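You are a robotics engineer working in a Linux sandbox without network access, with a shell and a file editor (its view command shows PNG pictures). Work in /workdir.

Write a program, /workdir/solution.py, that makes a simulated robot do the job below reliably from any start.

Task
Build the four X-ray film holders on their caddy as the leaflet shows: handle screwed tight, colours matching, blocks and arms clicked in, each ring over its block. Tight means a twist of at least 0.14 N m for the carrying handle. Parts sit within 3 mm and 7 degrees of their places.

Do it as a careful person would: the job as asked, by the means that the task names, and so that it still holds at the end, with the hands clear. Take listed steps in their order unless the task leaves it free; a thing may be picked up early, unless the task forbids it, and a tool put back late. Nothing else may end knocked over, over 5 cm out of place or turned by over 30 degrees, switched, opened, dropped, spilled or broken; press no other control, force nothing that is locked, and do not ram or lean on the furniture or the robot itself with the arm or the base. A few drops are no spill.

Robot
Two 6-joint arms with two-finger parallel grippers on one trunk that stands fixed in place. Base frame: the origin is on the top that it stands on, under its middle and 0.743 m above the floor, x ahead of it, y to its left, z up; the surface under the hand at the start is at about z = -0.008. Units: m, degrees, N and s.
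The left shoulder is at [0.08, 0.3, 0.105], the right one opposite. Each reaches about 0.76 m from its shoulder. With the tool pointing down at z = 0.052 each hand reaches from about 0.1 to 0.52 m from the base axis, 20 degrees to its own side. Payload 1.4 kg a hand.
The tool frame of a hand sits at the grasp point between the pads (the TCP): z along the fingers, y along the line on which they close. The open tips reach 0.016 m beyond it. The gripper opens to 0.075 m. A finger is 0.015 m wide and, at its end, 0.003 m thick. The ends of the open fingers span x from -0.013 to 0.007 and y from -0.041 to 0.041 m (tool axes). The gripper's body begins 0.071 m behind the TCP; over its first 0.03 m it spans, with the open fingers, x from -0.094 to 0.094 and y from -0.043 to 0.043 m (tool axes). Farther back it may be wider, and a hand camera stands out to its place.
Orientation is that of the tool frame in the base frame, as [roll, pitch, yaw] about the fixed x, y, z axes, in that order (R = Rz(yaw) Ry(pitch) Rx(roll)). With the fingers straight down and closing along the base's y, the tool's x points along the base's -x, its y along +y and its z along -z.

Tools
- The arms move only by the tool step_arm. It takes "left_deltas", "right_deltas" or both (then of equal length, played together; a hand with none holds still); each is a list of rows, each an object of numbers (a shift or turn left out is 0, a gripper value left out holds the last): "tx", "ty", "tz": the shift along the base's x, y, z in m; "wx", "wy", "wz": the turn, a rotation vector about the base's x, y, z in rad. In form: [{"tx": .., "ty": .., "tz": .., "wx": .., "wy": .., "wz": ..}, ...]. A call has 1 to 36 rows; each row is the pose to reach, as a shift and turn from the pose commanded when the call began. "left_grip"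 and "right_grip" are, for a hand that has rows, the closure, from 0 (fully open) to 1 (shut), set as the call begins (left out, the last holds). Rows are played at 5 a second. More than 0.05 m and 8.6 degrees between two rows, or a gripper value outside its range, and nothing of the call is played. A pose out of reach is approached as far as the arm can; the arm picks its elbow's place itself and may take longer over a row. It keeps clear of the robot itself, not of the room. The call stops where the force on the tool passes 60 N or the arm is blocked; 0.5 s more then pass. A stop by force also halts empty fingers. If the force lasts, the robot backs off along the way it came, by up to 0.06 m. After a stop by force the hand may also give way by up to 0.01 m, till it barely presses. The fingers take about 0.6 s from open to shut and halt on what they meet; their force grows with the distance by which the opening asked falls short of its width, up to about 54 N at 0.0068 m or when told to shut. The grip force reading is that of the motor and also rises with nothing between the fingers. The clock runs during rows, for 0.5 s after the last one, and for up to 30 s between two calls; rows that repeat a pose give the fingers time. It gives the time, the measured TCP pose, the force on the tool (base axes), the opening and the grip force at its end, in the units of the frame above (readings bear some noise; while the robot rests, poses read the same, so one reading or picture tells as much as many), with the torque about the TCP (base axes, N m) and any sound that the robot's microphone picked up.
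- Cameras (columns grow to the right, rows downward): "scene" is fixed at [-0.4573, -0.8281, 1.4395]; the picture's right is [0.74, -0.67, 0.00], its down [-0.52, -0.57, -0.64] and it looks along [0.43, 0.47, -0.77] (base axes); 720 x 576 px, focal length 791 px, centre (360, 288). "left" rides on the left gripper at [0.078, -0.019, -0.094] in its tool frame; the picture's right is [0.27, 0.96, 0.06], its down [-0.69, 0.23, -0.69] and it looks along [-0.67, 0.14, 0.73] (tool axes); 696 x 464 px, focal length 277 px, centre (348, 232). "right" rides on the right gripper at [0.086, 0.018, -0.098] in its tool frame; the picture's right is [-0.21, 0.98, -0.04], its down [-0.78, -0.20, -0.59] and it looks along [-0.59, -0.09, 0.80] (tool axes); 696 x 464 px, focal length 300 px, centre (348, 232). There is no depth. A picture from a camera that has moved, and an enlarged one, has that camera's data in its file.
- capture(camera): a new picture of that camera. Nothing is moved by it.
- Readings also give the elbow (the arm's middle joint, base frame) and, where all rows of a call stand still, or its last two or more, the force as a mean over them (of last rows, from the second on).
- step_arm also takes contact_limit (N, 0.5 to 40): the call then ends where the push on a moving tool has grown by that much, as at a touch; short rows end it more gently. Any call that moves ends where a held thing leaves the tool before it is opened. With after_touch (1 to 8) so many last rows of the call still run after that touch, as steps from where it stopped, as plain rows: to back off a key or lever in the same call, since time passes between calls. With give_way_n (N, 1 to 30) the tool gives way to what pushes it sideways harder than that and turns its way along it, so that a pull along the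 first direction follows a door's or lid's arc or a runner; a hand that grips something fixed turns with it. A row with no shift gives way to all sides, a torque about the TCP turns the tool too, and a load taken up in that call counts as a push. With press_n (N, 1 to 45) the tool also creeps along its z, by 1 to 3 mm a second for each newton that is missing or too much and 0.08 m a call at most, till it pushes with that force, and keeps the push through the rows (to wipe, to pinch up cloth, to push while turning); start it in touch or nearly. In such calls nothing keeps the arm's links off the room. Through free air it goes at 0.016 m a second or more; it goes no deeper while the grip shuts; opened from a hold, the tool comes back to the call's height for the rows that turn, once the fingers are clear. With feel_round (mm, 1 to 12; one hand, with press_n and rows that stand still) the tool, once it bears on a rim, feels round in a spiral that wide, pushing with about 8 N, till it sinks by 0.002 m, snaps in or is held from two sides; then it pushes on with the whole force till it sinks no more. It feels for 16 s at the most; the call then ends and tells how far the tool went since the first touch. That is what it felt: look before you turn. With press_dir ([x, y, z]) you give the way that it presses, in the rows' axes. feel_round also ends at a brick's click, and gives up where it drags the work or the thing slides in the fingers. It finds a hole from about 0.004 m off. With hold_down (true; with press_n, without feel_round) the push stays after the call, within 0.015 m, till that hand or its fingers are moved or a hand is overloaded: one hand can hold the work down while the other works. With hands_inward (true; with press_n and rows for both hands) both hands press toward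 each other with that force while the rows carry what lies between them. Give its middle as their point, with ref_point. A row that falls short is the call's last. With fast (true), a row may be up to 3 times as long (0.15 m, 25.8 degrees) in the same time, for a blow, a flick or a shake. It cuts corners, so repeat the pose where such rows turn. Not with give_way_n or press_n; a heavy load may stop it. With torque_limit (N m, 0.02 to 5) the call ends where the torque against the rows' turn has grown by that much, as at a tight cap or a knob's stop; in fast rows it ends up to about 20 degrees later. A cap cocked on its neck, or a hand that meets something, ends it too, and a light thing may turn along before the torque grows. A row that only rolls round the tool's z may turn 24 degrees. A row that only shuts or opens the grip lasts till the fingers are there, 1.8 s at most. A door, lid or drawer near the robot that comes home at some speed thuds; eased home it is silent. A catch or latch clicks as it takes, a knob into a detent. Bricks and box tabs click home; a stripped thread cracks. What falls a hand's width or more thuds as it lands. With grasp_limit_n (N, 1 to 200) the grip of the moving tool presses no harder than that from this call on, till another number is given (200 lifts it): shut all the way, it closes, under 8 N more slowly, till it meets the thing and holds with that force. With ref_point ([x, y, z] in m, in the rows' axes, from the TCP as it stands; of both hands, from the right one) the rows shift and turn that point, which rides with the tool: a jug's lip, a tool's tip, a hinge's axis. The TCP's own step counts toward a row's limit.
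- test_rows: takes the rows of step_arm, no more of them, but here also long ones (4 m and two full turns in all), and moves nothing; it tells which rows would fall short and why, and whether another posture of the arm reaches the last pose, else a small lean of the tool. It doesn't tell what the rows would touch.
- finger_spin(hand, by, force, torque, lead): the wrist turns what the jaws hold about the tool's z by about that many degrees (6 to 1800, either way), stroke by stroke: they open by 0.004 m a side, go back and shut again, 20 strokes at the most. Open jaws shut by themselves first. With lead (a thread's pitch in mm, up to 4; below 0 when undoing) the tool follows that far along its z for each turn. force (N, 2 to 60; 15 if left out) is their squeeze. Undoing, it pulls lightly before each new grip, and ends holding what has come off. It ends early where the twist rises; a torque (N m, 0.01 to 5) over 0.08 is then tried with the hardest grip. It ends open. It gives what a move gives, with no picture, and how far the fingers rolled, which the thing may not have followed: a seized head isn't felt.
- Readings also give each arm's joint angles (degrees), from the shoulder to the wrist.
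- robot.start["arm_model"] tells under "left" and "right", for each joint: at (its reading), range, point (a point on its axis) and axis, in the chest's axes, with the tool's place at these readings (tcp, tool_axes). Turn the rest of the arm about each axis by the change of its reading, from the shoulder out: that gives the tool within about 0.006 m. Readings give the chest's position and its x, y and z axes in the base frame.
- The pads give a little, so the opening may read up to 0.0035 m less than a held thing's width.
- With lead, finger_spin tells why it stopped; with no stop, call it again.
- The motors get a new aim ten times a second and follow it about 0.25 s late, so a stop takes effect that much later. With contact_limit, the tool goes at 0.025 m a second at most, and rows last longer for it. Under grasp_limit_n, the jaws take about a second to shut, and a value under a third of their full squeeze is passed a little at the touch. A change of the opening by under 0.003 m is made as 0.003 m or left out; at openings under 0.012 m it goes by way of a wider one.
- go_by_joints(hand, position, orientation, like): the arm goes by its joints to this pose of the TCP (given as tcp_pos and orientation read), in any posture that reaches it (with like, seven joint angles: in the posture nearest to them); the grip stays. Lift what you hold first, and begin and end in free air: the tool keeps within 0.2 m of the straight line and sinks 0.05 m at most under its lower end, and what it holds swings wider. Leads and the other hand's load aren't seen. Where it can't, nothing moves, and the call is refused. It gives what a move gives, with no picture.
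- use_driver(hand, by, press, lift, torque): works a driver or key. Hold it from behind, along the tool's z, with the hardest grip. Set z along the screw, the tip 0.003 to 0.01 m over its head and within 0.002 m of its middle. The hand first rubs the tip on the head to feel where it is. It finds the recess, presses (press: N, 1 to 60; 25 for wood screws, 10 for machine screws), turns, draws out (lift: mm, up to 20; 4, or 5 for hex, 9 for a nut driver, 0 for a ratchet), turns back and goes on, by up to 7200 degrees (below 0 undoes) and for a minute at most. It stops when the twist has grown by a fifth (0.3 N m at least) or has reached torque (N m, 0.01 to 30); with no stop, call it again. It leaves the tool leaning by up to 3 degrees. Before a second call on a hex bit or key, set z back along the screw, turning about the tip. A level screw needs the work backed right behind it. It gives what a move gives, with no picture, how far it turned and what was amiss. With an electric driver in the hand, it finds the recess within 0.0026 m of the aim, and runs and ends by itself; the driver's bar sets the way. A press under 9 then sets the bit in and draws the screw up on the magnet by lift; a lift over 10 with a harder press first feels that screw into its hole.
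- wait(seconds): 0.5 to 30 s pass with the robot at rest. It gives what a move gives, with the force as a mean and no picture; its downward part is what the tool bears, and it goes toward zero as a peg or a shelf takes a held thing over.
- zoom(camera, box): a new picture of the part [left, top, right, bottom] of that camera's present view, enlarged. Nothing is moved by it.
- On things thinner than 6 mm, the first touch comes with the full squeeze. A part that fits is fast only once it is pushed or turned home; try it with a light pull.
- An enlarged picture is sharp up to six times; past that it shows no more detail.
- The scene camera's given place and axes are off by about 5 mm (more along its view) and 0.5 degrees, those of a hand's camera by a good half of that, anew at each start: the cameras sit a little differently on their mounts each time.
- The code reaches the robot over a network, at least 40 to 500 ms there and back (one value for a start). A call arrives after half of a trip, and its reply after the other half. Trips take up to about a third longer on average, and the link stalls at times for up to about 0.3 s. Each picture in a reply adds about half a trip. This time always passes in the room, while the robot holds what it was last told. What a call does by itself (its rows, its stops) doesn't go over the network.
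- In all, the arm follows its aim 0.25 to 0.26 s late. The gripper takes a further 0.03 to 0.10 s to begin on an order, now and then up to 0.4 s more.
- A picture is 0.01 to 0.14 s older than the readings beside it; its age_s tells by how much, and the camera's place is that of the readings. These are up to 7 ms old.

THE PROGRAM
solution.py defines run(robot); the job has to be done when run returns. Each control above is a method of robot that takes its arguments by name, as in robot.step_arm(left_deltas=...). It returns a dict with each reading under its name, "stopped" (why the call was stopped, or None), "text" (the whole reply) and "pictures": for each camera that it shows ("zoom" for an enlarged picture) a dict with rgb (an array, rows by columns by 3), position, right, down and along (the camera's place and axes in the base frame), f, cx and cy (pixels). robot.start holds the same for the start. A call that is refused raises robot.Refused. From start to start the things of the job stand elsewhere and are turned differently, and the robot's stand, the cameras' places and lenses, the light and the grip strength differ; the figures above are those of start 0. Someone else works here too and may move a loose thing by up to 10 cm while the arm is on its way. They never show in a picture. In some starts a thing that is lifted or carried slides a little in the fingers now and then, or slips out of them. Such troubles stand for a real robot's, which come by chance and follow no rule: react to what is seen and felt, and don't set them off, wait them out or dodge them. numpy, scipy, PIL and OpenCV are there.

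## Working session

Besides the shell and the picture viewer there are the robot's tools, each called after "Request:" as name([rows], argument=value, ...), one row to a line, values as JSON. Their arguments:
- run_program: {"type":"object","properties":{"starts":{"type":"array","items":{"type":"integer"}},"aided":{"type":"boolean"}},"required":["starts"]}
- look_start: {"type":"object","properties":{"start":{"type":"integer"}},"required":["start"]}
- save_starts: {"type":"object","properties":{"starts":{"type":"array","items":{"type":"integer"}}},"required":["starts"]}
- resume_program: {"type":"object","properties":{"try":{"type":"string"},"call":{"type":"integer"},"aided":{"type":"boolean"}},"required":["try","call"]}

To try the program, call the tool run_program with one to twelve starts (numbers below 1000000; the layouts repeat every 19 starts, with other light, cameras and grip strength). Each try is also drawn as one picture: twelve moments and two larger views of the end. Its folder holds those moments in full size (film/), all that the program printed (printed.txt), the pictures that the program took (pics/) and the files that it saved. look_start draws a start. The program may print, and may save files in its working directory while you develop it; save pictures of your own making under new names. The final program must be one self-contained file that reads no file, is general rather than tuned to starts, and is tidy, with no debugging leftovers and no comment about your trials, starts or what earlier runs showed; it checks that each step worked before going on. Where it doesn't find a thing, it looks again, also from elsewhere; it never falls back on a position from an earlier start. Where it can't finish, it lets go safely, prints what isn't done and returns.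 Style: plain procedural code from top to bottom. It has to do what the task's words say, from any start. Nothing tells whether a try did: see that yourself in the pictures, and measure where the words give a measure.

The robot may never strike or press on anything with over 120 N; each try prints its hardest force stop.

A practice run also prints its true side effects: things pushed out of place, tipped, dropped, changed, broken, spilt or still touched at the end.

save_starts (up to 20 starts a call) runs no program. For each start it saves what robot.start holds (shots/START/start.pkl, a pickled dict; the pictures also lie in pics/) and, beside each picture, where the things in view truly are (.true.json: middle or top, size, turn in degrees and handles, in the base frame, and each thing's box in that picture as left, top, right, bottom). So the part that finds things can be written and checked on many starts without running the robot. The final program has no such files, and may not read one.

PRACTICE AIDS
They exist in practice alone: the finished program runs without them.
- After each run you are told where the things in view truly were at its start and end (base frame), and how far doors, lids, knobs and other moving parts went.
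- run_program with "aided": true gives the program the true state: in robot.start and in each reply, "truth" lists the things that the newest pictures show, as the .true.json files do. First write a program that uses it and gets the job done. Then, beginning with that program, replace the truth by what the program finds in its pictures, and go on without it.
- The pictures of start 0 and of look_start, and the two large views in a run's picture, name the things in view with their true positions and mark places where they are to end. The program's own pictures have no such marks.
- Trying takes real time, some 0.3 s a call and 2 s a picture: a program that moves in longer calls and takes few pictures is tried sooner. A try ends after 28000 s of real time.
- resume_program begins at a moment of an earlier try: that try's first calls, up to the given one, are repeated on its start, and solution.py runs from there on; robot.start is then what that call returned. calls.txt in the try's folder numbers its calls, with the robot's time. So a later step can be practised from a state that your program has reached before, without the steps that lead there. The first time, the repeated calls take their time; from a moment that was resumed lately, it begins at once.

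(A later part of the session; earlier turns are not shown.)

```bash
cd /workdir/dev && cat src/00_head.py src/10_kin.py src/50_motion.py src/85_touch.py
```

```text
"""Builds the four X-ray film holders on their caddy, in the order of the leaflet."""
import itertools
import re

import cv2
import numpy as np
from scipy.optimize import least_squares
from scipy.spatial import ConvexHull
from scipy.spatial.transform import Rotation

HANDS = ("left", "right")
OTHER = {"left": "right", "right": "left"}
ORDER = ("handle", "green block", "red block", "yellow block", "blue block", "yellow arm", "blue arm", "green arm", "red arm",
         "yellow ring", "blue ring", "green ring", "red ring")
MM = 0.001
DEG = np.pi / 180
X, Y, Z = np.eye(3)

DICE = np.random.default_rng(0)
S = {}          # state of the run: the robot, its last reply, both arms and the things seen


class Setback(Exception):
    """A step did not work; the part has to be looked for and tried anew."""


# ---------------------------------------------------------------- poses

def unit(v):
    return v / np.linalg.norm(v, axis=-1, keepdims=True)


def pose(p=(0, 0, 0), R=np.eye(3)):
    p, R = np.asarray(p, float), np.asarray(R, float)
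    T = np.zeros(np.broadcast_shapes(p.shape[:-1], R.shape[:-2]) + (4, 4))
    T[..., :3, :3], T[..., :3, 3], T[..., 3, 3] = R, p, 1
    return T


def turn(axis, angle):
    """Pose (or stack of poses) that turns about a unit axis through the origin."""
    a = np.asarray(angle, float)[..., None, None]
    K = np.zeros((4, 4))
    K[:3, :3] = [[0, -axis[2], axis[1]], [axis[2], 0, -axis[0]], [-axis[1], axis[0], 0]]
    return np.eye(4) + np.sin(a) * K + (1 - np.cos(a)) * (K @ K)


def inv(T):
    Rt = np.swapaxes(T[..., :3, :3], -1, -2)
    return pose(-(Rt @ T[..., :3, 3:])[..., 0], Rt)


def place(T, points):
    """Points given in the frame T, in the frame that T is given in."""
    points = np.asarray(points, float)
    if points.ndim == 1:
        return T[..., :3, :3] @ points + T[..., :3, 3]
    return points @ np.swapaxes(T[..., :3, :3], -1, -2) + T[..., None, :3, 3]


def nudged(T, d):
    """T shifted by d[:3] and turned about its own origin by the rotation vector d[3:]."""
    d = np.asarray(d, float)
    return pose(T[..., :3, 3] + d[..., :3], Rotation.from_rotvec(d[..., 3:]).as_matrix() @ T[..., :3, :3])


def offset(T, origin):
    """The nudge that takes origin to T."""
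    R = T[..., :3, :3] @ np.swapaxes(origin[..., :3, :3], -1, -2)
    w = Rotation.from_matrix(R.reshape(-1, 3, 3)).as_rotvec().reshape(R.shape[:-1])
    return np.concatenate([T[..., :3, 3] - origin[..., :3, 3], w], -1)


def raised(T, height):
    return pose(np.multiply.outer(height, Z)) @ T


def norm(v):
    return np.linalg.norm(v, axis=-1)


# ---------------------------------------------------------------- kinematics

SHOULDER_OUT, UPPER_ARM, FOREARM, WRIST_LINK = 0.02, 0.264, (0.245, 0, 0.06), 0.074
WRIST_IN_TOOL = np.array([-0.044, 0, -0.1663])
HAND_MIDDLE = np.array([-0.04, 0, -0.11])
LINKS = [pose(p) for p in ((0, 0, 0), (SHOULDER_OUT, 0, 0), (0, 0, UPPER_ARM), FOREARM,
                           (WRIST_LINK, 0, 0), (0, 0, 0))]
AXES = (Z, Y, Y, Y, Z, X)
FLANGE = turn(Y, 90 * DEG) @ pose(-WRIST_IN_TOOL)
WEIGHT_PLAY = np.array([0, 0, 0, 0.1, 0.17, 0]) * DEG
BACKLASH = np.array([0.14, 0.03, 0, 0.01, 0.04, 0.02]) * DEG
DRIFT_DAMPING, MOST_DRIFT = 0.02, 0.15
STIFFNESS = np.array([80, 80, 80, 10, 10, 10])       # N m per radian
USED_JOINTS = [0, 1, 3, 4, 5, 6]


def angles_of(hand, degrees):
    """Joint readings as right-handed angles about AXES."""
    s = -1 if hand == "left" else 1
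    used = np.asarray(degrees, float)[..., USED_JOINTS]
    return (used - [0, 0, 90, 0, 90, 0]) * [s, 1, 1, 1, -s, s] * DEG


def link_frames(hand, q):
    """The frames of the six links and of the tool."""
    frames, T = [], S[hand]["base"]
    for i in range(6):
        T = T @ LINKS[i] @ turn(AXES[i], q[..., i])
        frames.append(T)
    return frames + [T @ FLANGE]


def forward(hand, q):
    return link_frames(hand, q)[-1]


def inverse(hand, T):
    """Elbow-up joint angles for tool poses; NaN where the arm is too short."""
    T = inv(S[hand]["base"]) @ T
    w = place(T, WRIST_IN_TOOL)
    q1 = np.arctan2(w[..., 1], w[..., 0])
    R = (turn(Z, -q1) @ T @ inv(FLANGE))[..., :3, :3]
    pitch = np.arctan2(-R[..., 2, 0], R[..., 0, 0])
    pitch = np.where(pitch < -2, pitch + 2 * np.pi, pitch)
    q5 = np.arcsin(np.clip(R[..., 1, 0], -1, 1))
    q6 = np.arctan2(-R[..., 1, 2], R[..., 1, 1])
    r = np.hypot(w[..., 0], w[..., 1]) - SHOULDER_OUT - WRIST_LINK * np.cos(pitch)
    z = w[..., 2] + WRIST_LINK * np.sin(pitch)
    fore, kink = norm(FOREARM), np.arctan2(FOREARM[0], FOREARM[2])
    cosine = (r * r + z * z - UPPER_ARM ** 2 - fore ** 2) / (2 * UPPER_ARM * fore)
    bend = np.arccos(np.where(np.abs(cosine) < 1, cosine, np.nan))
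    q2 = np.arctan2(r, z) - np.arctan2(fore * np.sin(bend), UPPER_ARM + fore * np.cos(bend))
    q3 = bend - kink
    return np.stack([q1, q2, q3, pitch - q2 - q3, q5, q6], -1)


def twists(frames, point):
    """How a point of the tool shifts and turns with each joint."""
    at = place(frames[-1], point)
    axes = [F[..., :3, :3] @ a for F, a in zip(frames, AXES)]
    return np.stack([np.concatenate([np.cross(a, at - F[..., :3, 3]), a], -1) for F, a in zip(frames, axes)], -1)


def jacobian(hand, q):
    return twists(link_frames(hand, q), np.zeros(3))


def strain(hand, q, force, point):
    """How far the command has to lie from a posture for a point of the tool to push down with a force."""
    return -force * twists(link_frames(hand, q), point)[..., 2, :] / STIFFNESS


def pose_as_read(hand, motors):
    """The tool's pose as the robot itself reckons it."""
    return S[hand]["nominal base"] @ inv(S[hand]["base"]) @ forward(hand, motors)


def read_joints(hand, reply):
    """The motors' angles, sharpened with the finer reading of the tool's position."""
    q = angles_of(hand, reply[hand + "_joint angles"])
    R = Rotation.from_euler("xyz", reply[hand + "_orientation"], degrees=True).as_matrix()
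    weight = np.repeat([0.1 * DEG / (0.1 * MM), 1], 3)
    A = jacobian(hand, q) * weight[:, None]
    b = offset(pose(reply[hand + "_tcp_pos"], R), pose_as_read(hand, q)) * weight
    return q + np.linalg.solve(A.T @ A + np.eye(6), A.T @ b)


def slip(hand, motors):
    """How far the joints differ from their motors: by offsets, by give and play under weight, and by the tool's drift."""
    arm, frames = S[hand], link_frames(hand, motors)
    levers, J = twists(frames, HAND_MIDDLE)[..., 2, :], twists(frames, np.zeros(3))
    Jt = np.swapaxes(J, -1, -2)
    drift = np.linalg.solve(Jt @ J + DRIFT_DAMPING ** 2 * np.eye(6), Jt[..., :3] @ arm["drift"][:, None])[..., 0]
    drift /= np.maximum(np.abs(drift).max(-1, keepdims=True) / MOST_DRIFT, 1)
    return arm["offsets"] + arm["give"] * levers - WEIGHT_PLAY * np.tanh(levers / 0.01) + drift


def motors_for(hand, q, rounds=6):
    """The motors' angles that give a posture."""
    motors = q - S[hand]["offsets"]
    for _ in range(rounds):
        motors = q - slip(hand, motors)
    return motors


def joint_room(hand, q):
    """How far the motors are from their ends; negative where a posture can't be taken."""
    low, high = S[hand]["limits"]
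    motors = motors_for(hand, q, 0)
    close = np.abs(np.minimum(motors - low, high - motors).min(-1)) < 2 * MOST_DRIFT
    motors[close] = motors_for(hand, q[close], 1)
    return np.nan_to_num(np.minimum(motors - low, high - motors).min(-1), nan=-1.0)


# ---------------------------------------------------------------- moving

SHUT, FULL_OPENING = 0.1 * MM, 75 * MM


def listen(reply):
    S["clicked"] |= any(word in (reply.get("heard") or "") for word in ("snap", "click"))
    return reply


def read_arms(reply):
    S["reply"] = listen(reply)
    for hand in HANDS:
        arm = S[hand]
        arm["motors"] = read_joints(hand, reply)
        arm["q"] = arm["motors"] + slip(hand, arm["motors"]) - BACKLASH * arm["heading"]
        arm["opening"] = reply[hand + "_opening"]


def tool_pose(hand):
    return forward(hand, S[hand]["q"])


def hold_still(hand):
    """Sets the command to where the arm is. Rows count from the command, so it has to be known."""
    arm, reply = S[hand], S["reply"]
    try:
        held = S["robot"].go_by_joints(hand=hand, position=reply[hand + "_tcp_pos"],
                                       orientation=reply[hand + "_orientation"], like=reply[hand + "_joint angles"])
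    except S["robot"].Refused:
        print("   refused sync")
        arm["adrift"] = True
        return
    arm.update(command=arm["motors"], adrift=bool(held["stopped"]))
    read_arms(held)


def play(hand, path, opening=None, **options):
    """Plays postures as rows. Tells whether they were played to their end."""
    arm = S[hand]
    path = np.r_[[arm["command"]], np.clip(motors_for(hand, np.array(path)), *arm["ends"])]
    moves = offset(pose_as_read(hand, path[1:]), pose_as_read(hand, path[:-1]))
    splits = np.maximum(norm(moves[:, :3]) / 0.045, norm(moves[:, 3:]) / (8.2 * DEG)).astype(int)
    path = np.concatenate([np.linspace(a, b, n + 2 + (n > 1))[1:] for a, b, n in zip(path, path[1:], splits)])
    if opening is not None:
        options[hand + "_grip"] = float(np.clip(1 - opening / FULL_OPENING, 0, 1))
    for first in range(0, len(path), 36):
        piece = path[first:first + 36]
        rows = offset(pose_as_read(hand, piece), pose_as_read(hand, arm["command"]))
        for step in np.diff(np.r_[[arm["command"]], piece], axis=0):
            arm["heading"] = np.clip(arm["heading"] + step / (0.5 * DEG), -1, 1)
        options[hand + "_deltas"] = [dict(zip(("tx", "ty", "tz", "wx", "wy", "wz"), row)) for row in rows.tolist()]
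        try:
            read_arms(S["robot"].step_arm(**options))
        except S["robot"].Refused as refusal:
            print("Refused:", refusal)
            return False
        short = re.search(r"out of reach.*\(row (\d+)", S["reply"]["text"])
        arm["command"] = piece[int(short[1]) - 1 if short else -1]
        if S["reply"]["stopped"]:
            for either in HANDS:
                S[either].update(command=S[either]["motors"], adrift=True)
        if S["reply"]["stopped"] or short:
            hold_still(hand)
            return False
    return True


def commanded(hand):
    return S[hand]["command"] + slip(hand, S[hand]["command"])


def paced(hand, corners, step):
    """Postures along a way from the commanded one, slowing toward each corner."""
    path, a = [], commanded(hand)
    for b in corners:
        fine = np.linspace(a, b, 41)
        T = forward(hand, fine)
        moves = offset(T[1:], T[:-1])
        load = np.maximum(norm(moves[:, :3]) / step, norm(moves[:, 3:]) / (8 * DEG))
        load = np.r_[0, np.cumsum(np.maximum(load, np.abs(b - a).max() / 40 / (10 * DEG)))]
        marks = np.linspace(0, load[-1], int(load[-1]) + 2)[1:]
        marks = np.r_[0.4 * marks[0], marks[:-1], marks[-1] - 0.3 * marks[0], marks[-1]]
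        path += [a + (b - a) * share for share in np.interp(marks, load, np.linspace(0, 1, 41))]
        a = b
    return path


def play_in_air(hand, path, opening=None):
    """Plays postures on which the arm is to touch nothing, so that the joints keep close behind their commands."""
    played = play(hand, path, opening)
    behind = (S[hand]["command"] - S[hand]["motors"]) / DEG
    if S[hand]["adrift"] or np.abs(behind).max() > 4 or behind[1] + behind[2] > 3.4:
        played &= S[hand]["adrift"]
        S[hand]["command"] = S[hand]["motors"]
        hold_still(hand)
    if not played:
        raise Setback("the %s arm did not get where it was sent" % hand)


def moving_balls(hand, opening=None):
    held = S[hand]["held"]
    return tool_balls(hand, S[hand]["opening"] if opening is None else opening, held and (held["body"], held["in_hand"]))


def in_the_way(hand, skip=(), other_posture=None):
    return standing(skip) + arm_bulk(OTHER[hand], other_posture)


def way_out(T):
    """The direction in which the fingers leave a grasp: upward, along the pads."""
    return unit(Z - T[..., :3, 1] * T[..., 2:3, 1] * 0.999)


def back_off(hand, balls, least=0.0):
    """Lifts a hand, as far as it can, by the least height or until the balls on it have room. Tells whether they have."""
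    T, heights = tool_pose(hand), np.arange(0, least + 5 * MM if least else 0.105, 6 * MM)
    q, room = postures(hand, pose(np.outer(heights, Z if S[hand]["held"] else way_out(T))) @ T)
    passing, gaps = (clearance(hand, np.nan_to_num(q), b, in_the_way(hand)) for b in (moving_balls(hand), balls))
    open_way = ((room > -DEG) & (passing > min(passing[0] - 3 * MM, 0))).cumprod()
    best = np.argmax(open_way + (heights if least else np.minimum(gaps, TRAVEL_GAP) - 0.03 * heights))
    if best:
        play(hand, q[:best + 1])
    return gaps[best] > 3 * MM


def travel(hand, goal, opening=None):
    """Goes to a posture through free air, and sets the fingers on the way."""
    openings = [None] if opening is None else np.linspace(S[hand]["opening"], opening, 3)
    balls = np.concatenate([moving_balls(hand, between) for between in openings])
    cramped = not back_off(hand, balls) and opening is not None
    corners = None if cramped else route(hand, goal, balls, in_the_way(hand))
    if corners is None and effort(goal, resting_posture(hand)) > 0:
        park(hand)
        corners = route(hand, goal, balls, in_the_way(hand))
    if corners is None:
        raise Setback("no clear way for the %s arm" % hand)
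    play_in_air(hand, paced(hand, corners, 0.035), opening)


def resting_posture(hand):
    return np.array([0.3 * np.sign(S[hand]["base"][1, 3]), -0.15, -0.15, 1.1, 0, 0])


def park(hand):
    if effort(S[hand]["q"], resting_posture(hand)) > 0.4:
        travel(hand, resting_posture(hand))


# ---------------------------------------------------------------- fine moves

RUN_UP = 18 * MM
EASING = (0.6, 1, 1, 0.7, 0.45, 0.3, 0.2, 0.1, 0)
SIDE_STEP = np.array([1.1, 0, 0, 0, 1.7, 1.7]) * DEG
DEAD_BAND = np.array([0.42, 0.2, 0.65, 0.55, 0.5, 0.35]) * DEG


def reach(hand, T):
    q, room = postures(hand, T)
    if room.min() < -2 * DEG:
        raise Setback("the %s arm can't reach that far" % hand)
    return q


def run_up(hand, goal, up):
    """A joint step up and aside from a posture, to the side with the most room."""
    J = jacobian(hand, goal)
    steps = SIDE_STEP * np.array(list(itertools.product((1, -1), [0], [0], [0], (1, -1), (1, -1))))
    sway = norm(steps @ J[:3].T)
    steps = steps + np.linalg.solve(J, np.r_[RUN_UP * up, 0, 0, 0])
    gaps = clearance(hand, goal + steps, tool_balls(hand, S[hand]["opening"]), in_the_way(hand))
    fits = joint_room(hand, goal + steps) > 0
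    return steps[np.argmax(np.minimum(gaps, 8 * MM) - 0.3 * sway + fits)]


def line_up(hand, T, point, tolerance, bias=None, up=Z):
    """Comes down to a pose, with friction holding each joint on a known side, until a point of the tool is over its place."""
    goal = reach(hand, T)
    step = run_up(hand, goal, up)
    bias = np.zeros(6) if bias is None else bias
    for attempt in range(5):
        aim = goal + bias - DEAD_BAND * np.clip(step / DEG, -1, 1)
        play_in_air(hand, paced(hand, [aim + step], 0.012)[:-1] + [aim + share * step for share in EASING[1:]])
        miss = place(tool_pose(hand), point) - place(T, point)
        print("   line", miss * 1000, (aim - S[hand]["q"]) / DEG, step / DEG)
        bias += (goal - S[hand]["q"]) / (1.4 + 0.5 * attempt)
        if norm(miss[:2]) < tolerance * (1 + attempt / 4):
            break


def shift(hand, vector, step=3 * MM):
    """Moves the command along a straight line."""
    shares = np.linspace(0, 1, int(norm(vector) / step) + 2)[1:]
    shares = np.r_[shares[:-1], 1 - shares[0] / 2, 1]
    if not play(hand, reach(hand, pose(np.outer(shares, vector)) @ forward(hand, commanded(hand)))):
        raise Setback("the %s arm did not get where it was sent" % hand)


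def set_jaws(hand, opening, **options):
    return play(hand, [commanded(hand)] * 2, opening, **options)


def push(hand, force, point, rows=6):
    """Pushes straight down on what the tool rests on."""
    aim = S[hand]["q"] + strain(hand, S[hand]["q"], force, point)
    return play(hand, list(np.linspace(commanded(hand), aim, rows + 1)[1:]) + [aim])


def press_home(hand, point, forces=(12, 22, 30, 37, 43, 48)):
    """Pushes harder and harder until a click is heard."""
    start = S[hand]["q"]
    for force in forces:
        if S["clicked"] or norm((tool_pose(hand) - forward(hand, start))[:3, 3]) > 22 * MM or not push(hand, force, point):
            break
        print("   push", force, offset(tool_pose(hand), forward(hand, start)) * U6, S["reply"][hand + "_wrist_force"])
    play(hand, np.linspace(commanded(hand), start, 6)[1:])
```

```bash
cd /workdir/dev && cat src/88_check.py src/90_steps.py src/95_main.py
```

```text
# ---------------------------------------------------------------- close looks

def lose(part):
    part.update(T=None, last=part["T"])


def look_again(hand, part, usually_shown=0.55):
    """The pose of a loose part, from a close look at where it was."""
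    lose(part)
    was, body = part["last"], part["body"]
    close = photograph(hand, place(was, body["points"]), 14 * MM)
    views = [(close, screens_for(hand))]
    if found_in_pocket(*views[0], part):
        return part["T"]
    T, score, _ = best_fit(views, body, [was], 6 * MM, usually_shown=usually_shown)
    if score < 0.85:
        T, score, _ = best_fit(views, body, [T, *poses_to_try(close, part, was)], 7 * MM, usually_shown=usually_shown)
    if score < 0.55:
        raise Setback("the %s is not where it was" % part["name"])
    part["T"] = settled(part, T)
    return T


def mounted_parts():
    return [t for t in S["things"].values() if t.get("mounted")]


def work_body():
    """The caddy with all that is mounted on it, as one body."""
    names = [part["name"] for part in mounted_parts()]
    if S.get("work", {}).get("names") != names:
        solids = [(tone, place(seat_on_caddy(part["kind"], part["colour"]), points))
                  for part in mounted_parts() if part["kind"] != "ring" for tone, points in part["solids"]]
        S["work"] = dict(shape(caddy_solids() + solids, S["scale"]), names=names)
    return S["work"]


def find_work(hand, pictures):
    """Corrects the place of the caddy, and of all on it, to what the hand's camera sees from here."""
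    caddy, body = S["things"]["caddy"], work_body()
    screens = screens_for(hand, ["caddy"] + body["names"])
    views = [(picture, screens) for picture in pictures]
    height = S["things"]["board"]["T"][2, 3] + CADDY_THICK * S["scale"] * MM
    level = pose([*caddy["T"][:2, 3], height]) @ turn(Z, np.arctan2(caddy["T"][1, 0], caddy["T"][0, 0]))
    T, share, _ = fit(views, body, level, 3 * MM, [2 * MM, 2 * MM, 0.5 * MM, 0.1 * DEG, 0.1 * DEG, DEG])
    print("   work", offset(T, level) * U6, "%.2f" % share)
    caddy["lost"] = share < 0.6
    if caddy["lost"]:
        raise Setback("the caddy is not where it was")
    caddy["T"] = T
    for part in mounted_parts():
        part["T"] = seat_of(part)


def search_work():
    """Looks for the caddy from well above."""
    caddy, body, views = S["things"]["caddy"], work_body(), []
    own = ["caddy"] + body["names"]
    keep_above(0.16)
    try:
        for hand in sorted(HANDS, key=lambda h: -effort(S[h]["q"], resting_posture(h))) * 2:
            if go_and_see(hand, caddy["T"][None, :3, 3], (0.28, 0.38), (45, 90), views, own):
                wide = photograph(hand)
                views.append((wide, screens_for(hand, own)))
                tries = [caddy["T"]] + [search_caddy(wide, caddy["T"], 0.11, swing * DEG) for swing in (30, 180)]
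                T, share, _ = max((fit(views[-1:], body, T, 8 * MM, [0.03] * 3 + [0.2] * 3) for T in tries), key=lambda f: f[1])
                if share > 0.65:
                    caddy["T"] = T
                    return find_work(hand, [photograph(hand, place(T, body["points"]), 5 * MM)])
    finally:
        keep_above(None)
    raise Setback("the caddy was not found")


def find_stand(hand, pictures, name):
    stand = S["things"][name]
    screens = screens_for(hand, [name])
    views, doubt = [(picture, screens) for picture in pictures], [2.5 * MM, 2.5 * MM, 1.5 * MM, 0.1 * DEG, 0.1 * DEG, 0.3 * DEG]
    T, share, _ = max((fit(views, stand["body"], stand["T"], reach * MM, doubt) for reach in (3, 5, 8)), key=lambda f: f[1])
    print("   stand", offset(T, stand["T"]) * U6, "%.2f" % share)
    return (T if share > 0.5 else stand["T"]) @ stand["quarter"]


def centred(in_hand):
    """A held ring turned about its axis, which its outline hardly tells, until its collar lies midway between the fingers."""
    if abs(in_hand[1, 1]) < 0.9 or norm(in_hand[:3, 3]) > 25 * MM:
        return in_hand
    radius = (POST_OUT + CRANK) * S["scale"] * MM
    aside = in_hand[1, 3] - np.clip(in_hand[1, 3], -0.4 * MM, 0.4 * MM)
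    return in_hand @ pose(-radius * X) @ turn(Z, -aside / radius / in_hand[1, 1]) @ pose(radius * X)


def find_in_hand(hand, part, picture):
    """Corrects how a part lies in the fingers, between which it may have slid and turned. Tells whether it was seen."""
    T, body = held_pose(hand), part["body"]
    views = [(picture, screens_for(hand, [part["name"]]))]
    sunk = inv(tool_pose(hand)) @ raised(T, -np.arange(0, 18, 3.5) * MM)
    starts = tool_pose(hand) @ sunk
    for swing in (6 * DEG, 20 * DEG, 0):
        T = best_fit(views, body, starts, 5 * MM, [4 * MM] * 3 + [5 * DEG] * 3, 0.5)[0]
        share = likeness(views, body, T, 0.25)
        if share > 0.88:
            break
        slides = DICE.normal(size=(80, 6)) * [3 * MM, 0, 3 * MM, 0, swing, 0]
        starts = [T, *(tool_pose(hand) @ nudged(pose(), slides) @ sunk[DICE.integers(4, size=80)])]
    print("   hand", offset(inv(tool_pose(hand)) @ T, part["in_hand"]) * U6, "%.2f" % share, round(swing / DEG))
    if share > 0.5:
        in_hand = inv(tool_pose(hand)) @ T
        part["in_hand"] = centred(in_hand) if part["kind"] == "ring" else in_hand
    return share > 0.5


def take_aim(hand, part, stand, part_too=True):
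    """The pose that a held part has to reach, from pictures that show both it and its seat or stand."""
    seat = S["things"][stand]["T"] if stand else seat_of(part)
    points = np.r_[place(tool_pose(hand) @ part["in_hand"], part["body"]["points"]), [seat[:3, 3]]]
    pictures = [photograph(hand, points, 14 * MM), photograph(hand)]
    if part_too and not find_in_hand(hand, part, pictures[0]):
        raise Setback("the %s is not seen in the fingers" % part["name"])
    if stand:
        seat = find_stand(hand, pictures, stand)
        overlay(pictures[0], [(part["body"], tool_pose(hand) @ part["in_hand"]), (S["things"][stand]["body"], seat @ inv(S["things"][stand]["quarter"]))], screens_for(hand, list(S["things"])), part["name"])
        return seat
    find_work(hand, pictures)
    overlay(pictures[0], [(part["body"], tool_pose(hand) @ part["in_hand"]), (work_body(), S["things"]["caddy"]["T"])], screens_for(hand, list(S["things"])), part["name"])
    return seat_of(part)


# ---------------------------------------------------------------- handling the parts

def held_pose(hand):
    return tool_pose(hand) @ S[hand]["held"]["in_hand"]


def check_grip(hand):
    part = S[hand]["held"]
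    if not -4.5 * MM < S[hand]["opening"] - part["width"] < 2.5 * MM:
        raise Setback("the %s is not in the fingers as it should be" % part["name"])


def check_room(hand, T, opening, part):
    if clearance(hand, reach(hand, T)[None], tool_balls(hand, opening), in_the_way(hand, [part["name"]]))[0] < -1.5 * MM:
        raise Setback("there is no room for the hand at the %s" % part["name"])


def take_hold(hand, part, grasp, width):
    take_turn(hand)
    planned = part["T"] @ grasp
    backs, ups = np.array([(25, 20), (15, 24), (30, 10), (0, 24), (20, 45), (10, 65)]).T * MM
    q, room = postures(hand, pose(np.outer(ups, way_out(planned))) @ planned @ pose(np.outer(backs, -Z)))
    gaps = clearance(hand, np.nan_to_num(q), tool_balls(hand, width + 2 * SPARE), in_the_way(hand))
    travel(hand, q[np.argmax(np.minimum(gaps, TRAVEL_GAP) + (room > DEG))], width + 2 * SPARE)
    seen = look_again(hand, part)
    T = seen @ grasp
    print("   seen", offset(T, planned) * U6, 'open %.1f %.1f' % (S[hand]["opening"] * 1000, (width + 2 * SPARE) * 1000))
    if norm(offset(part["T"] @ grasp, planned) * [1, 1, 1, 0.05, 0.05, 0.05]) > 9 * MM:
        part["failures"] = []
        raise Setback("the %s lies otherwise than it did" % part["name"])
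    check_room(hand, part["T"] @ grasp, width + 2 * SPARE, part)
    out = way_out(T)
    line_up(hand, pose(14 * MM * out) @ T, 8 * MM * Z, 1.2 * MM, up=out)
    for share in (0.6, 1, 1, 1):
        left = (tool_pose(hand) - T)[:3, 3] @ out
        if left < -3 * MM or left > 0.7 * MM and (left > 4 * MM or S["reply"][hand + "_wrist_force"][2] < 6):
            shift(hand, -share * left * out)
            print("   down", offset(tool_pose(hand), T) * U6)
    set_jaws(hand, 0, grasp_limit_n=200)
    print("   shut", offset(tool_pose(hand), T) * U6, 'open %.1f %.1f' % (S[hand]["opening"] * 1000, width * 1000))
    slide = offset(inv(tool_pose(hand)) @ T, pose()) * [1, 0, 1, 0, 1, 0]
    part.update(T=None, width=width, in_hand=nudged(pose(), slide) @ inv(grasp))
    S[hand]["held"] = part
    check_grip(hand)


def carry_over(hand, T, height):
    """Carries the held part to a height above a pose."""
    travel(hand, reach(hand, raised(T, height) @ inv(S[hand]["held"]["in_hand"])))
    check_grip(hand)


def let_go(hand, rise):
    """Opens the fingers a little and lifts them clear."""
    part = S[hand]["held"]
    play(hand, [S[hand]["q"]] * 2)
    part["T"], S[hand]["held"] = held_pose(hand), None
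    before, wide = tool_pose(hand), part["width"] + 6 * SPARE
    set_jaws(hand, part["width"] + 2 * SPARE)
    if part["kind"] == "ring" and abs((inv(before) @ tool_pose(hand))[1, 3]) > 2 * MM:
        # The hand was dragged aside, so a fingertip has caught at the collar and could lift the ring along.
        if clearance(hand, S[hand]["q"][None], tool_balls(hand, wide), in_the_way(hand, [part["name"]]))[0] > 0:
            print("   wide")
            set_jaws(hand, wide)
    back_off(hand, moving_balls(hand), rise)


def put_down(hand, part, release, rest):
    carry_over(hand, release, HOVER)
    find_in_hand(hand, part, photograph(hand, place(held_pose(hand), part["body"]["points"]), 14 * MM))
    line_up(hand, raised(release, 6 * MM) @ inv(part["in_hand"]), 8 * MM * Z, 3 * MM)
    shift(hand, (release[2, 3] - held_pose(hand)[2, 3]) * Z)
    print("   put", offset(held_pose(hand), release) * U6)
    let_go(hand, HOVER)
    part["T"] = rest


def sweep(part):
    """Pushes a part along the floor with the shut fingers."""
    hand, T, way = plan_sweep(part)
    print("  sweep", hand, T[:3, 3] * 1000, way * 1000, T[:3, 2])
    take_turn(hand)
    travel(hand, reach(hand, raised(T, 1.5 * HOVER)), SHUT)
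    line_up(hand, raised(T, 14 * MM), 8 * MM * Z, 2 * MM)
    part.update(T=None, last=pose(0.7 * way) @ part["T"])
    for vector in ((T - tool_pose(hand))[2, 3] * Z, way, -0.1 * way):
        shift(hand, vector, 4 * MM)
    back_off(hand, moving_balls(hand), 2 * HOVER)


def height_over(hand, seat):
    nose = nose_of(S[hand]["held"])
    return place(held_pose(hand), nose)[2] - place(seat, nose)[2]


def insert(hand, part, stand=""):
    """Lowers a held part into its seat or into a stand. Returns the pose at which it is home."""
    entry, nose, bias = entry_of(part), nose_of(part), np.zeros(6)
    seat = S["things"][stand]["T"] @ S["things"][stand]["quarter"] if stand else seat_of(part)
    for aside in np.array([(0, 0, 0), (0, 0, 0), (1.5, 0, 0), (-1.5, 0, 0), (0, 1.5, 0), (0, -1.5, 0)]) * MM:
        carry_over(hand, seat, entry + HOVER)
        seat = take_aim(hand, part, stand)
        check_room(hand, seat @ inv(part["in_hand"]), part["width"] + 2 * SPARE, part)
        for _ in range(3):
            over = pose(aside + (entry + 4 * MM) * Z) @ seat
            line_up(hand, over @ inv(part["in_hand"]), place(part["in_hand"], nose), 0.6 * MM, bias)
            # This low, the handle's foot mirrors the caddy and a block merges with its pocket.
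            seat = take_aim(hand, part, stand, part["kind"] in ("arm", "ring"))
            miss = place(held_pose(hand), nose) - place(seat, nose) - aside
            print("   miss", miss * 1000, offset(held_pose(hand), seat)[3:] / DEG)
            if norm(miss[:2]) < 0.9 * MM:
                break
        shift(hand, -(miss[2] - entry + min(entry, 12 * MM) + 3 * MM) * Z, 2 * MM)
        print("   in", offset(held_pose(hand), seat) * U6, S["reply"][hand + "_wrist_force"])
        if height_over(hand, seat) < entry - min(0.42 * entry, 7 * MM):
            return seat
        shift(hand, (entry + HOVER - place(forward(hand, commanded(hand)) @ part["in_hand"] - seat, nose)[2]) * Z, 5 * MM)
    raise Setback("the %s did not go in" % part["name"])


def lower_home(hand, seat):
    """Slides a part that has entered its seat on down, with a light push at the end."""
    if S[hand]["held"]["kind"] == "ring":
        # In a light grip the ring can tilt to suit its rod.
        set_jaws(hand, 0, grasp_limit_n=16)
    for _ in range(3):
        if height_over(hand, seat) > 1.5 * MM and S["reply"][hand + "_wrist_force"][2] < 12:
            shift(hand, -(height_over(hand, seat) + 2 * MM) * Z)
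            print("   low", offset(held_pose(hand), seat) * U6, S["reply"][hand + "_wrist_force"])
    if height_over(hand, seat) > 7 * MM:
        raise Setback("the %s did not go all the way in" % S[hand]["held"]["name"])


def press_with_tips(part):
    """Presses a block or an arm home with the shut fingers."""
    hand, pressing, edge = plan_press(part)
    take_turn(hand)
    travel(hand, reach(hand, raised(part["T"] @ pressing, HOVER)), SHUT)
    find_work(hand, [photograph(hand)])
    line_up(hand, raised(seat_of(part) @ pressing, 8 * MM), edge, 1.2 * MM)
    shift(hand, -12 * MM * Z, 2 * MM)
    print("   tips", offset(tool_pose(hand), seat_of(part) @ pressing) * U6, S["reply"][hand + "_wrist_force"])
    press_home(hand, edge)
    back_off(hand, moving_balls(hand), HOVER)


# ---------------------------------------------------------------- the job

def search_for(part):
    """Looks for a part: where it last was, in its seat if it was close to that, and then all over the table."""
    spots, views = table_spots(0.03), []
    likely = [part["last"]] if "last" in part else []
    last = place(likely[0], part["body"]["middle"]) if likely else S["things"]["board"]["T"][:3, 3]
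    if likely and 4 * MM < norm((likely[0] - seat_of(part))[:3, 3]) < 0.1:
        likely = [seat_of(part)] + likely
    interest = 0.02 + np.exp(-(norm((spots - last)[:, :2]) / 0.12) ** 2)
    keep_above(0.145 if part["kind"] == "handle" else 0.05)
    try:
        for look in range(-len(likely), 16):
            if look < 0:
                inspect(part, likely[look])
            else:
                survey(nearer_hand(last) if look % 8 < 4 else OTHER[nearer_hand(last)], spots, interest, 1, views, look > 0)
            if part["kind"] == "handle" and look > 0 and look % 2:
                near = [spot for spot in table_spots(0.005) if norm((spot - last)[:2]) < 0.15 + 0.02 * look]
                fallen = spun(turn(X, np.array([82, 89, 97]) * DEG), 6)
                find_handle(views[-4:], np.array(near), [pose()] if look < 3 else [*part["lying"], *fallen])
            if part["T"] is not None:
                return
    finally:
        keep_above(None)
    raise Setback("the %s was not found" % part["name"])


def in_its_seat(part, T):
    seat = seat_of(part)
    miss = place(T, nose_of(part)) - place(seat, nose_of(part))
    angle = norm(T[:3, 2] - seat[:3, 2]) if part["kind"] == "handle" else norm(offset(T, seat)[3:])
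    return norm(miss[:2]) < 3.5 * MM and miss[2] < (7 if part["kind"] == "handle" else 3.5) * MM and angle < 10 * DEG


def is_fast(part):
    """Whether the part in work has been screwed tight or has clicked in."""
    return S["tight"] if part["kind"] == "handle" else S["clicked"] and part["kind"] != "ring"


def mount(hand, part):
    """Puts a held part on its seat, makes it fast if that can be done as it is held, and lets go."""
    seat = insert(hand, part)
    if part["kind"] == "handle":
        screw_tight(hand, part)
    else:
        lower_home(hand, seat)
    if part["kind"] == "block":
        press_home(hand, 3 * MM * Z)
    if part["kind"] == "arm":
        press_home(hand, 3 * MM * Z, (8, 13))
    let_go(hand, entry_of(part) + HOVER)
    part["T"] = seat_of(part)
    if part["kind"] == "handle":
        find_work(hand, [photograph(hand)])
    elif part["kind"] != "block" and not is_fast(part):
        look_again(hand, part, 0.4)
        print("   seat", offset(part["T"], seat_of(part)) * U6)


def screw_on(part):
    """Takes hold of the handle where it already sits on the stud, and tightens it."""
    costs = mounting_costs(part)
    if np.isinf(costs).all():
        raise Setback("the handle can't be held on its stud")
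    h, g = np.unravel_index((costs + DICE.uniform(0, 0.3, costs.shape)).argmin(), costs.shape)
    part["T"] = pose(part["T"][:3, 3], seat_of(part)[:3, :3])
    take_hold(HANDS[h], part, part["grasps"][0][g], part["grasps"][1][g])
    screw_tight(HANDS[h], part)
    let_go(HANDS[h], HOVER)


def find_new_way(part):
    """Looks closely at a part that can't be taken as it seems to lie, and pushes it elsewhere if that doesn't help."""
    tried, part["failures"] = len(part["failures"]), []
    lose(part)
    inspect(part, part["last"])
    if part["T"] is not None and (tried or plan_move(part) is None):
        sweep(part)


def move_on(part):
    """Makes the next move of a part toward its seat."""
    move = plan_move(part) if len(part["failures"]) < 3 else None
    if move is None:
        return find_new_way(part)
    hand, grasp, width, stop = move
    print("  plan", hand, gdesc(part, grasp, width, stop))
    part["failures"].append((hand, grasp))
    take_hold(hand, part, grasp, width)
    shift(hand, (HOVER + entry_of(part) * (part["kind"] == "arm")) * Z, 6 * MM)
    check_grip(hand)
    if stop is None:
        mount(hand, part)
    elif stop["stand"]:
        S["things"][stop["stand"]]["quarter"] = inv(S["things"][stop["stand"]]["T"]) @ stop["release"]
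        lower_home(hand, insert(hand, part, stop["stand"]))
        let_go(hand, entry_of(part) + HOVER)
        part["T"] = stop["rest"]
    else:
        put_down(hand, part, stop["release"], stop["rest"])
    part["failures"].pop()


def grips(hand):
    return S[hand]["opening"] > 2 * MM and S["reply"][hand + "_grasp_force"] > 7


def get_rid_of(hand, part):
    """Leaves a held part in its seat if it is there, and otherwise puts it down at a free place."""
    part["width"] = S[hand]["opening"] + MM
    if is_fast(part) or in_its_seat(part, held_pose(hand)):
        let_go(hand, HOVER)
    else:
        back_off(hand, moving_balls(hand), HOVER)
        put_down(hand, part, *plan_release(hand, part))


def free_hands():
    """After a setback: puts down what a hand still holds, notes what it has lost, and lifts it clear."""
    for hand in HANDS:
        for _ in range(3):
            try:
                if S[hand]["held"] and grips(hand):
                    get_rid_of(hand, S[hand]["held"])
            except Setback as setback:
                print(setback)
        if S[hand]["held"]:
            S[hand]["held"].update(T=None, last=held_pose(hand))
            S[hand]["held"] = None
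        if grips(hand):
            set_jaws(hand, S[hand]["opening"] + 2 * SPARE)
        back_off(hand, moving_balls(hand))


def fit_part(part):
    """Brings a part to its seat and makes it fast. Tells whether that worked."""
    presses, S["clicked"] = 0, False
    for _ in range(20):
        checkpoint(part["name"])
        try:
            if is_fast(part):
                part.update(mounted=True, T=seat_of(part))
            if S["things"]["caddy"]["lost"]:
                search_work()
            if part["mounted"]:
                return True
            if part["T"] is None:
                search_for(part)
            if not in_its_seat(part, part["T"]) or presses == 2:
                presses = 0
                move_on(part)
            elif part["kind"] == "ring":
                part.update(mounted=True, T=seat_of(part))
            elif part["kind"] == "handle":
                screw_on(part)
            else:
                press_with_tips(part)
                presses += 1
        except Setback as setback:
            print("SETBACK", setback)
            free_hands()
    return False


def build():
    for name in ORDER:
        part = S["things"][name]
        print("  begin", name)
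        if not fit_part(part):
            raise Setback("the %s could not be fitted" % name)
        print("The", name, {"handle": "is screwed tight.", "ring": "rests on its collar."}.get(part["kind"], "has clicked in."))


def run(robot):
    try:
        set_up(robot)
        take_stock()
        build()
    except Setback as setback:
        print("Gave up because", setback)
        print("Not fitted:", ", ".join(ORDER[len(mounted_parts()):]))
    for hand in HANDS * 2:
        try:
            park(hand)
        except Setback as setback:
            print(setback)
```

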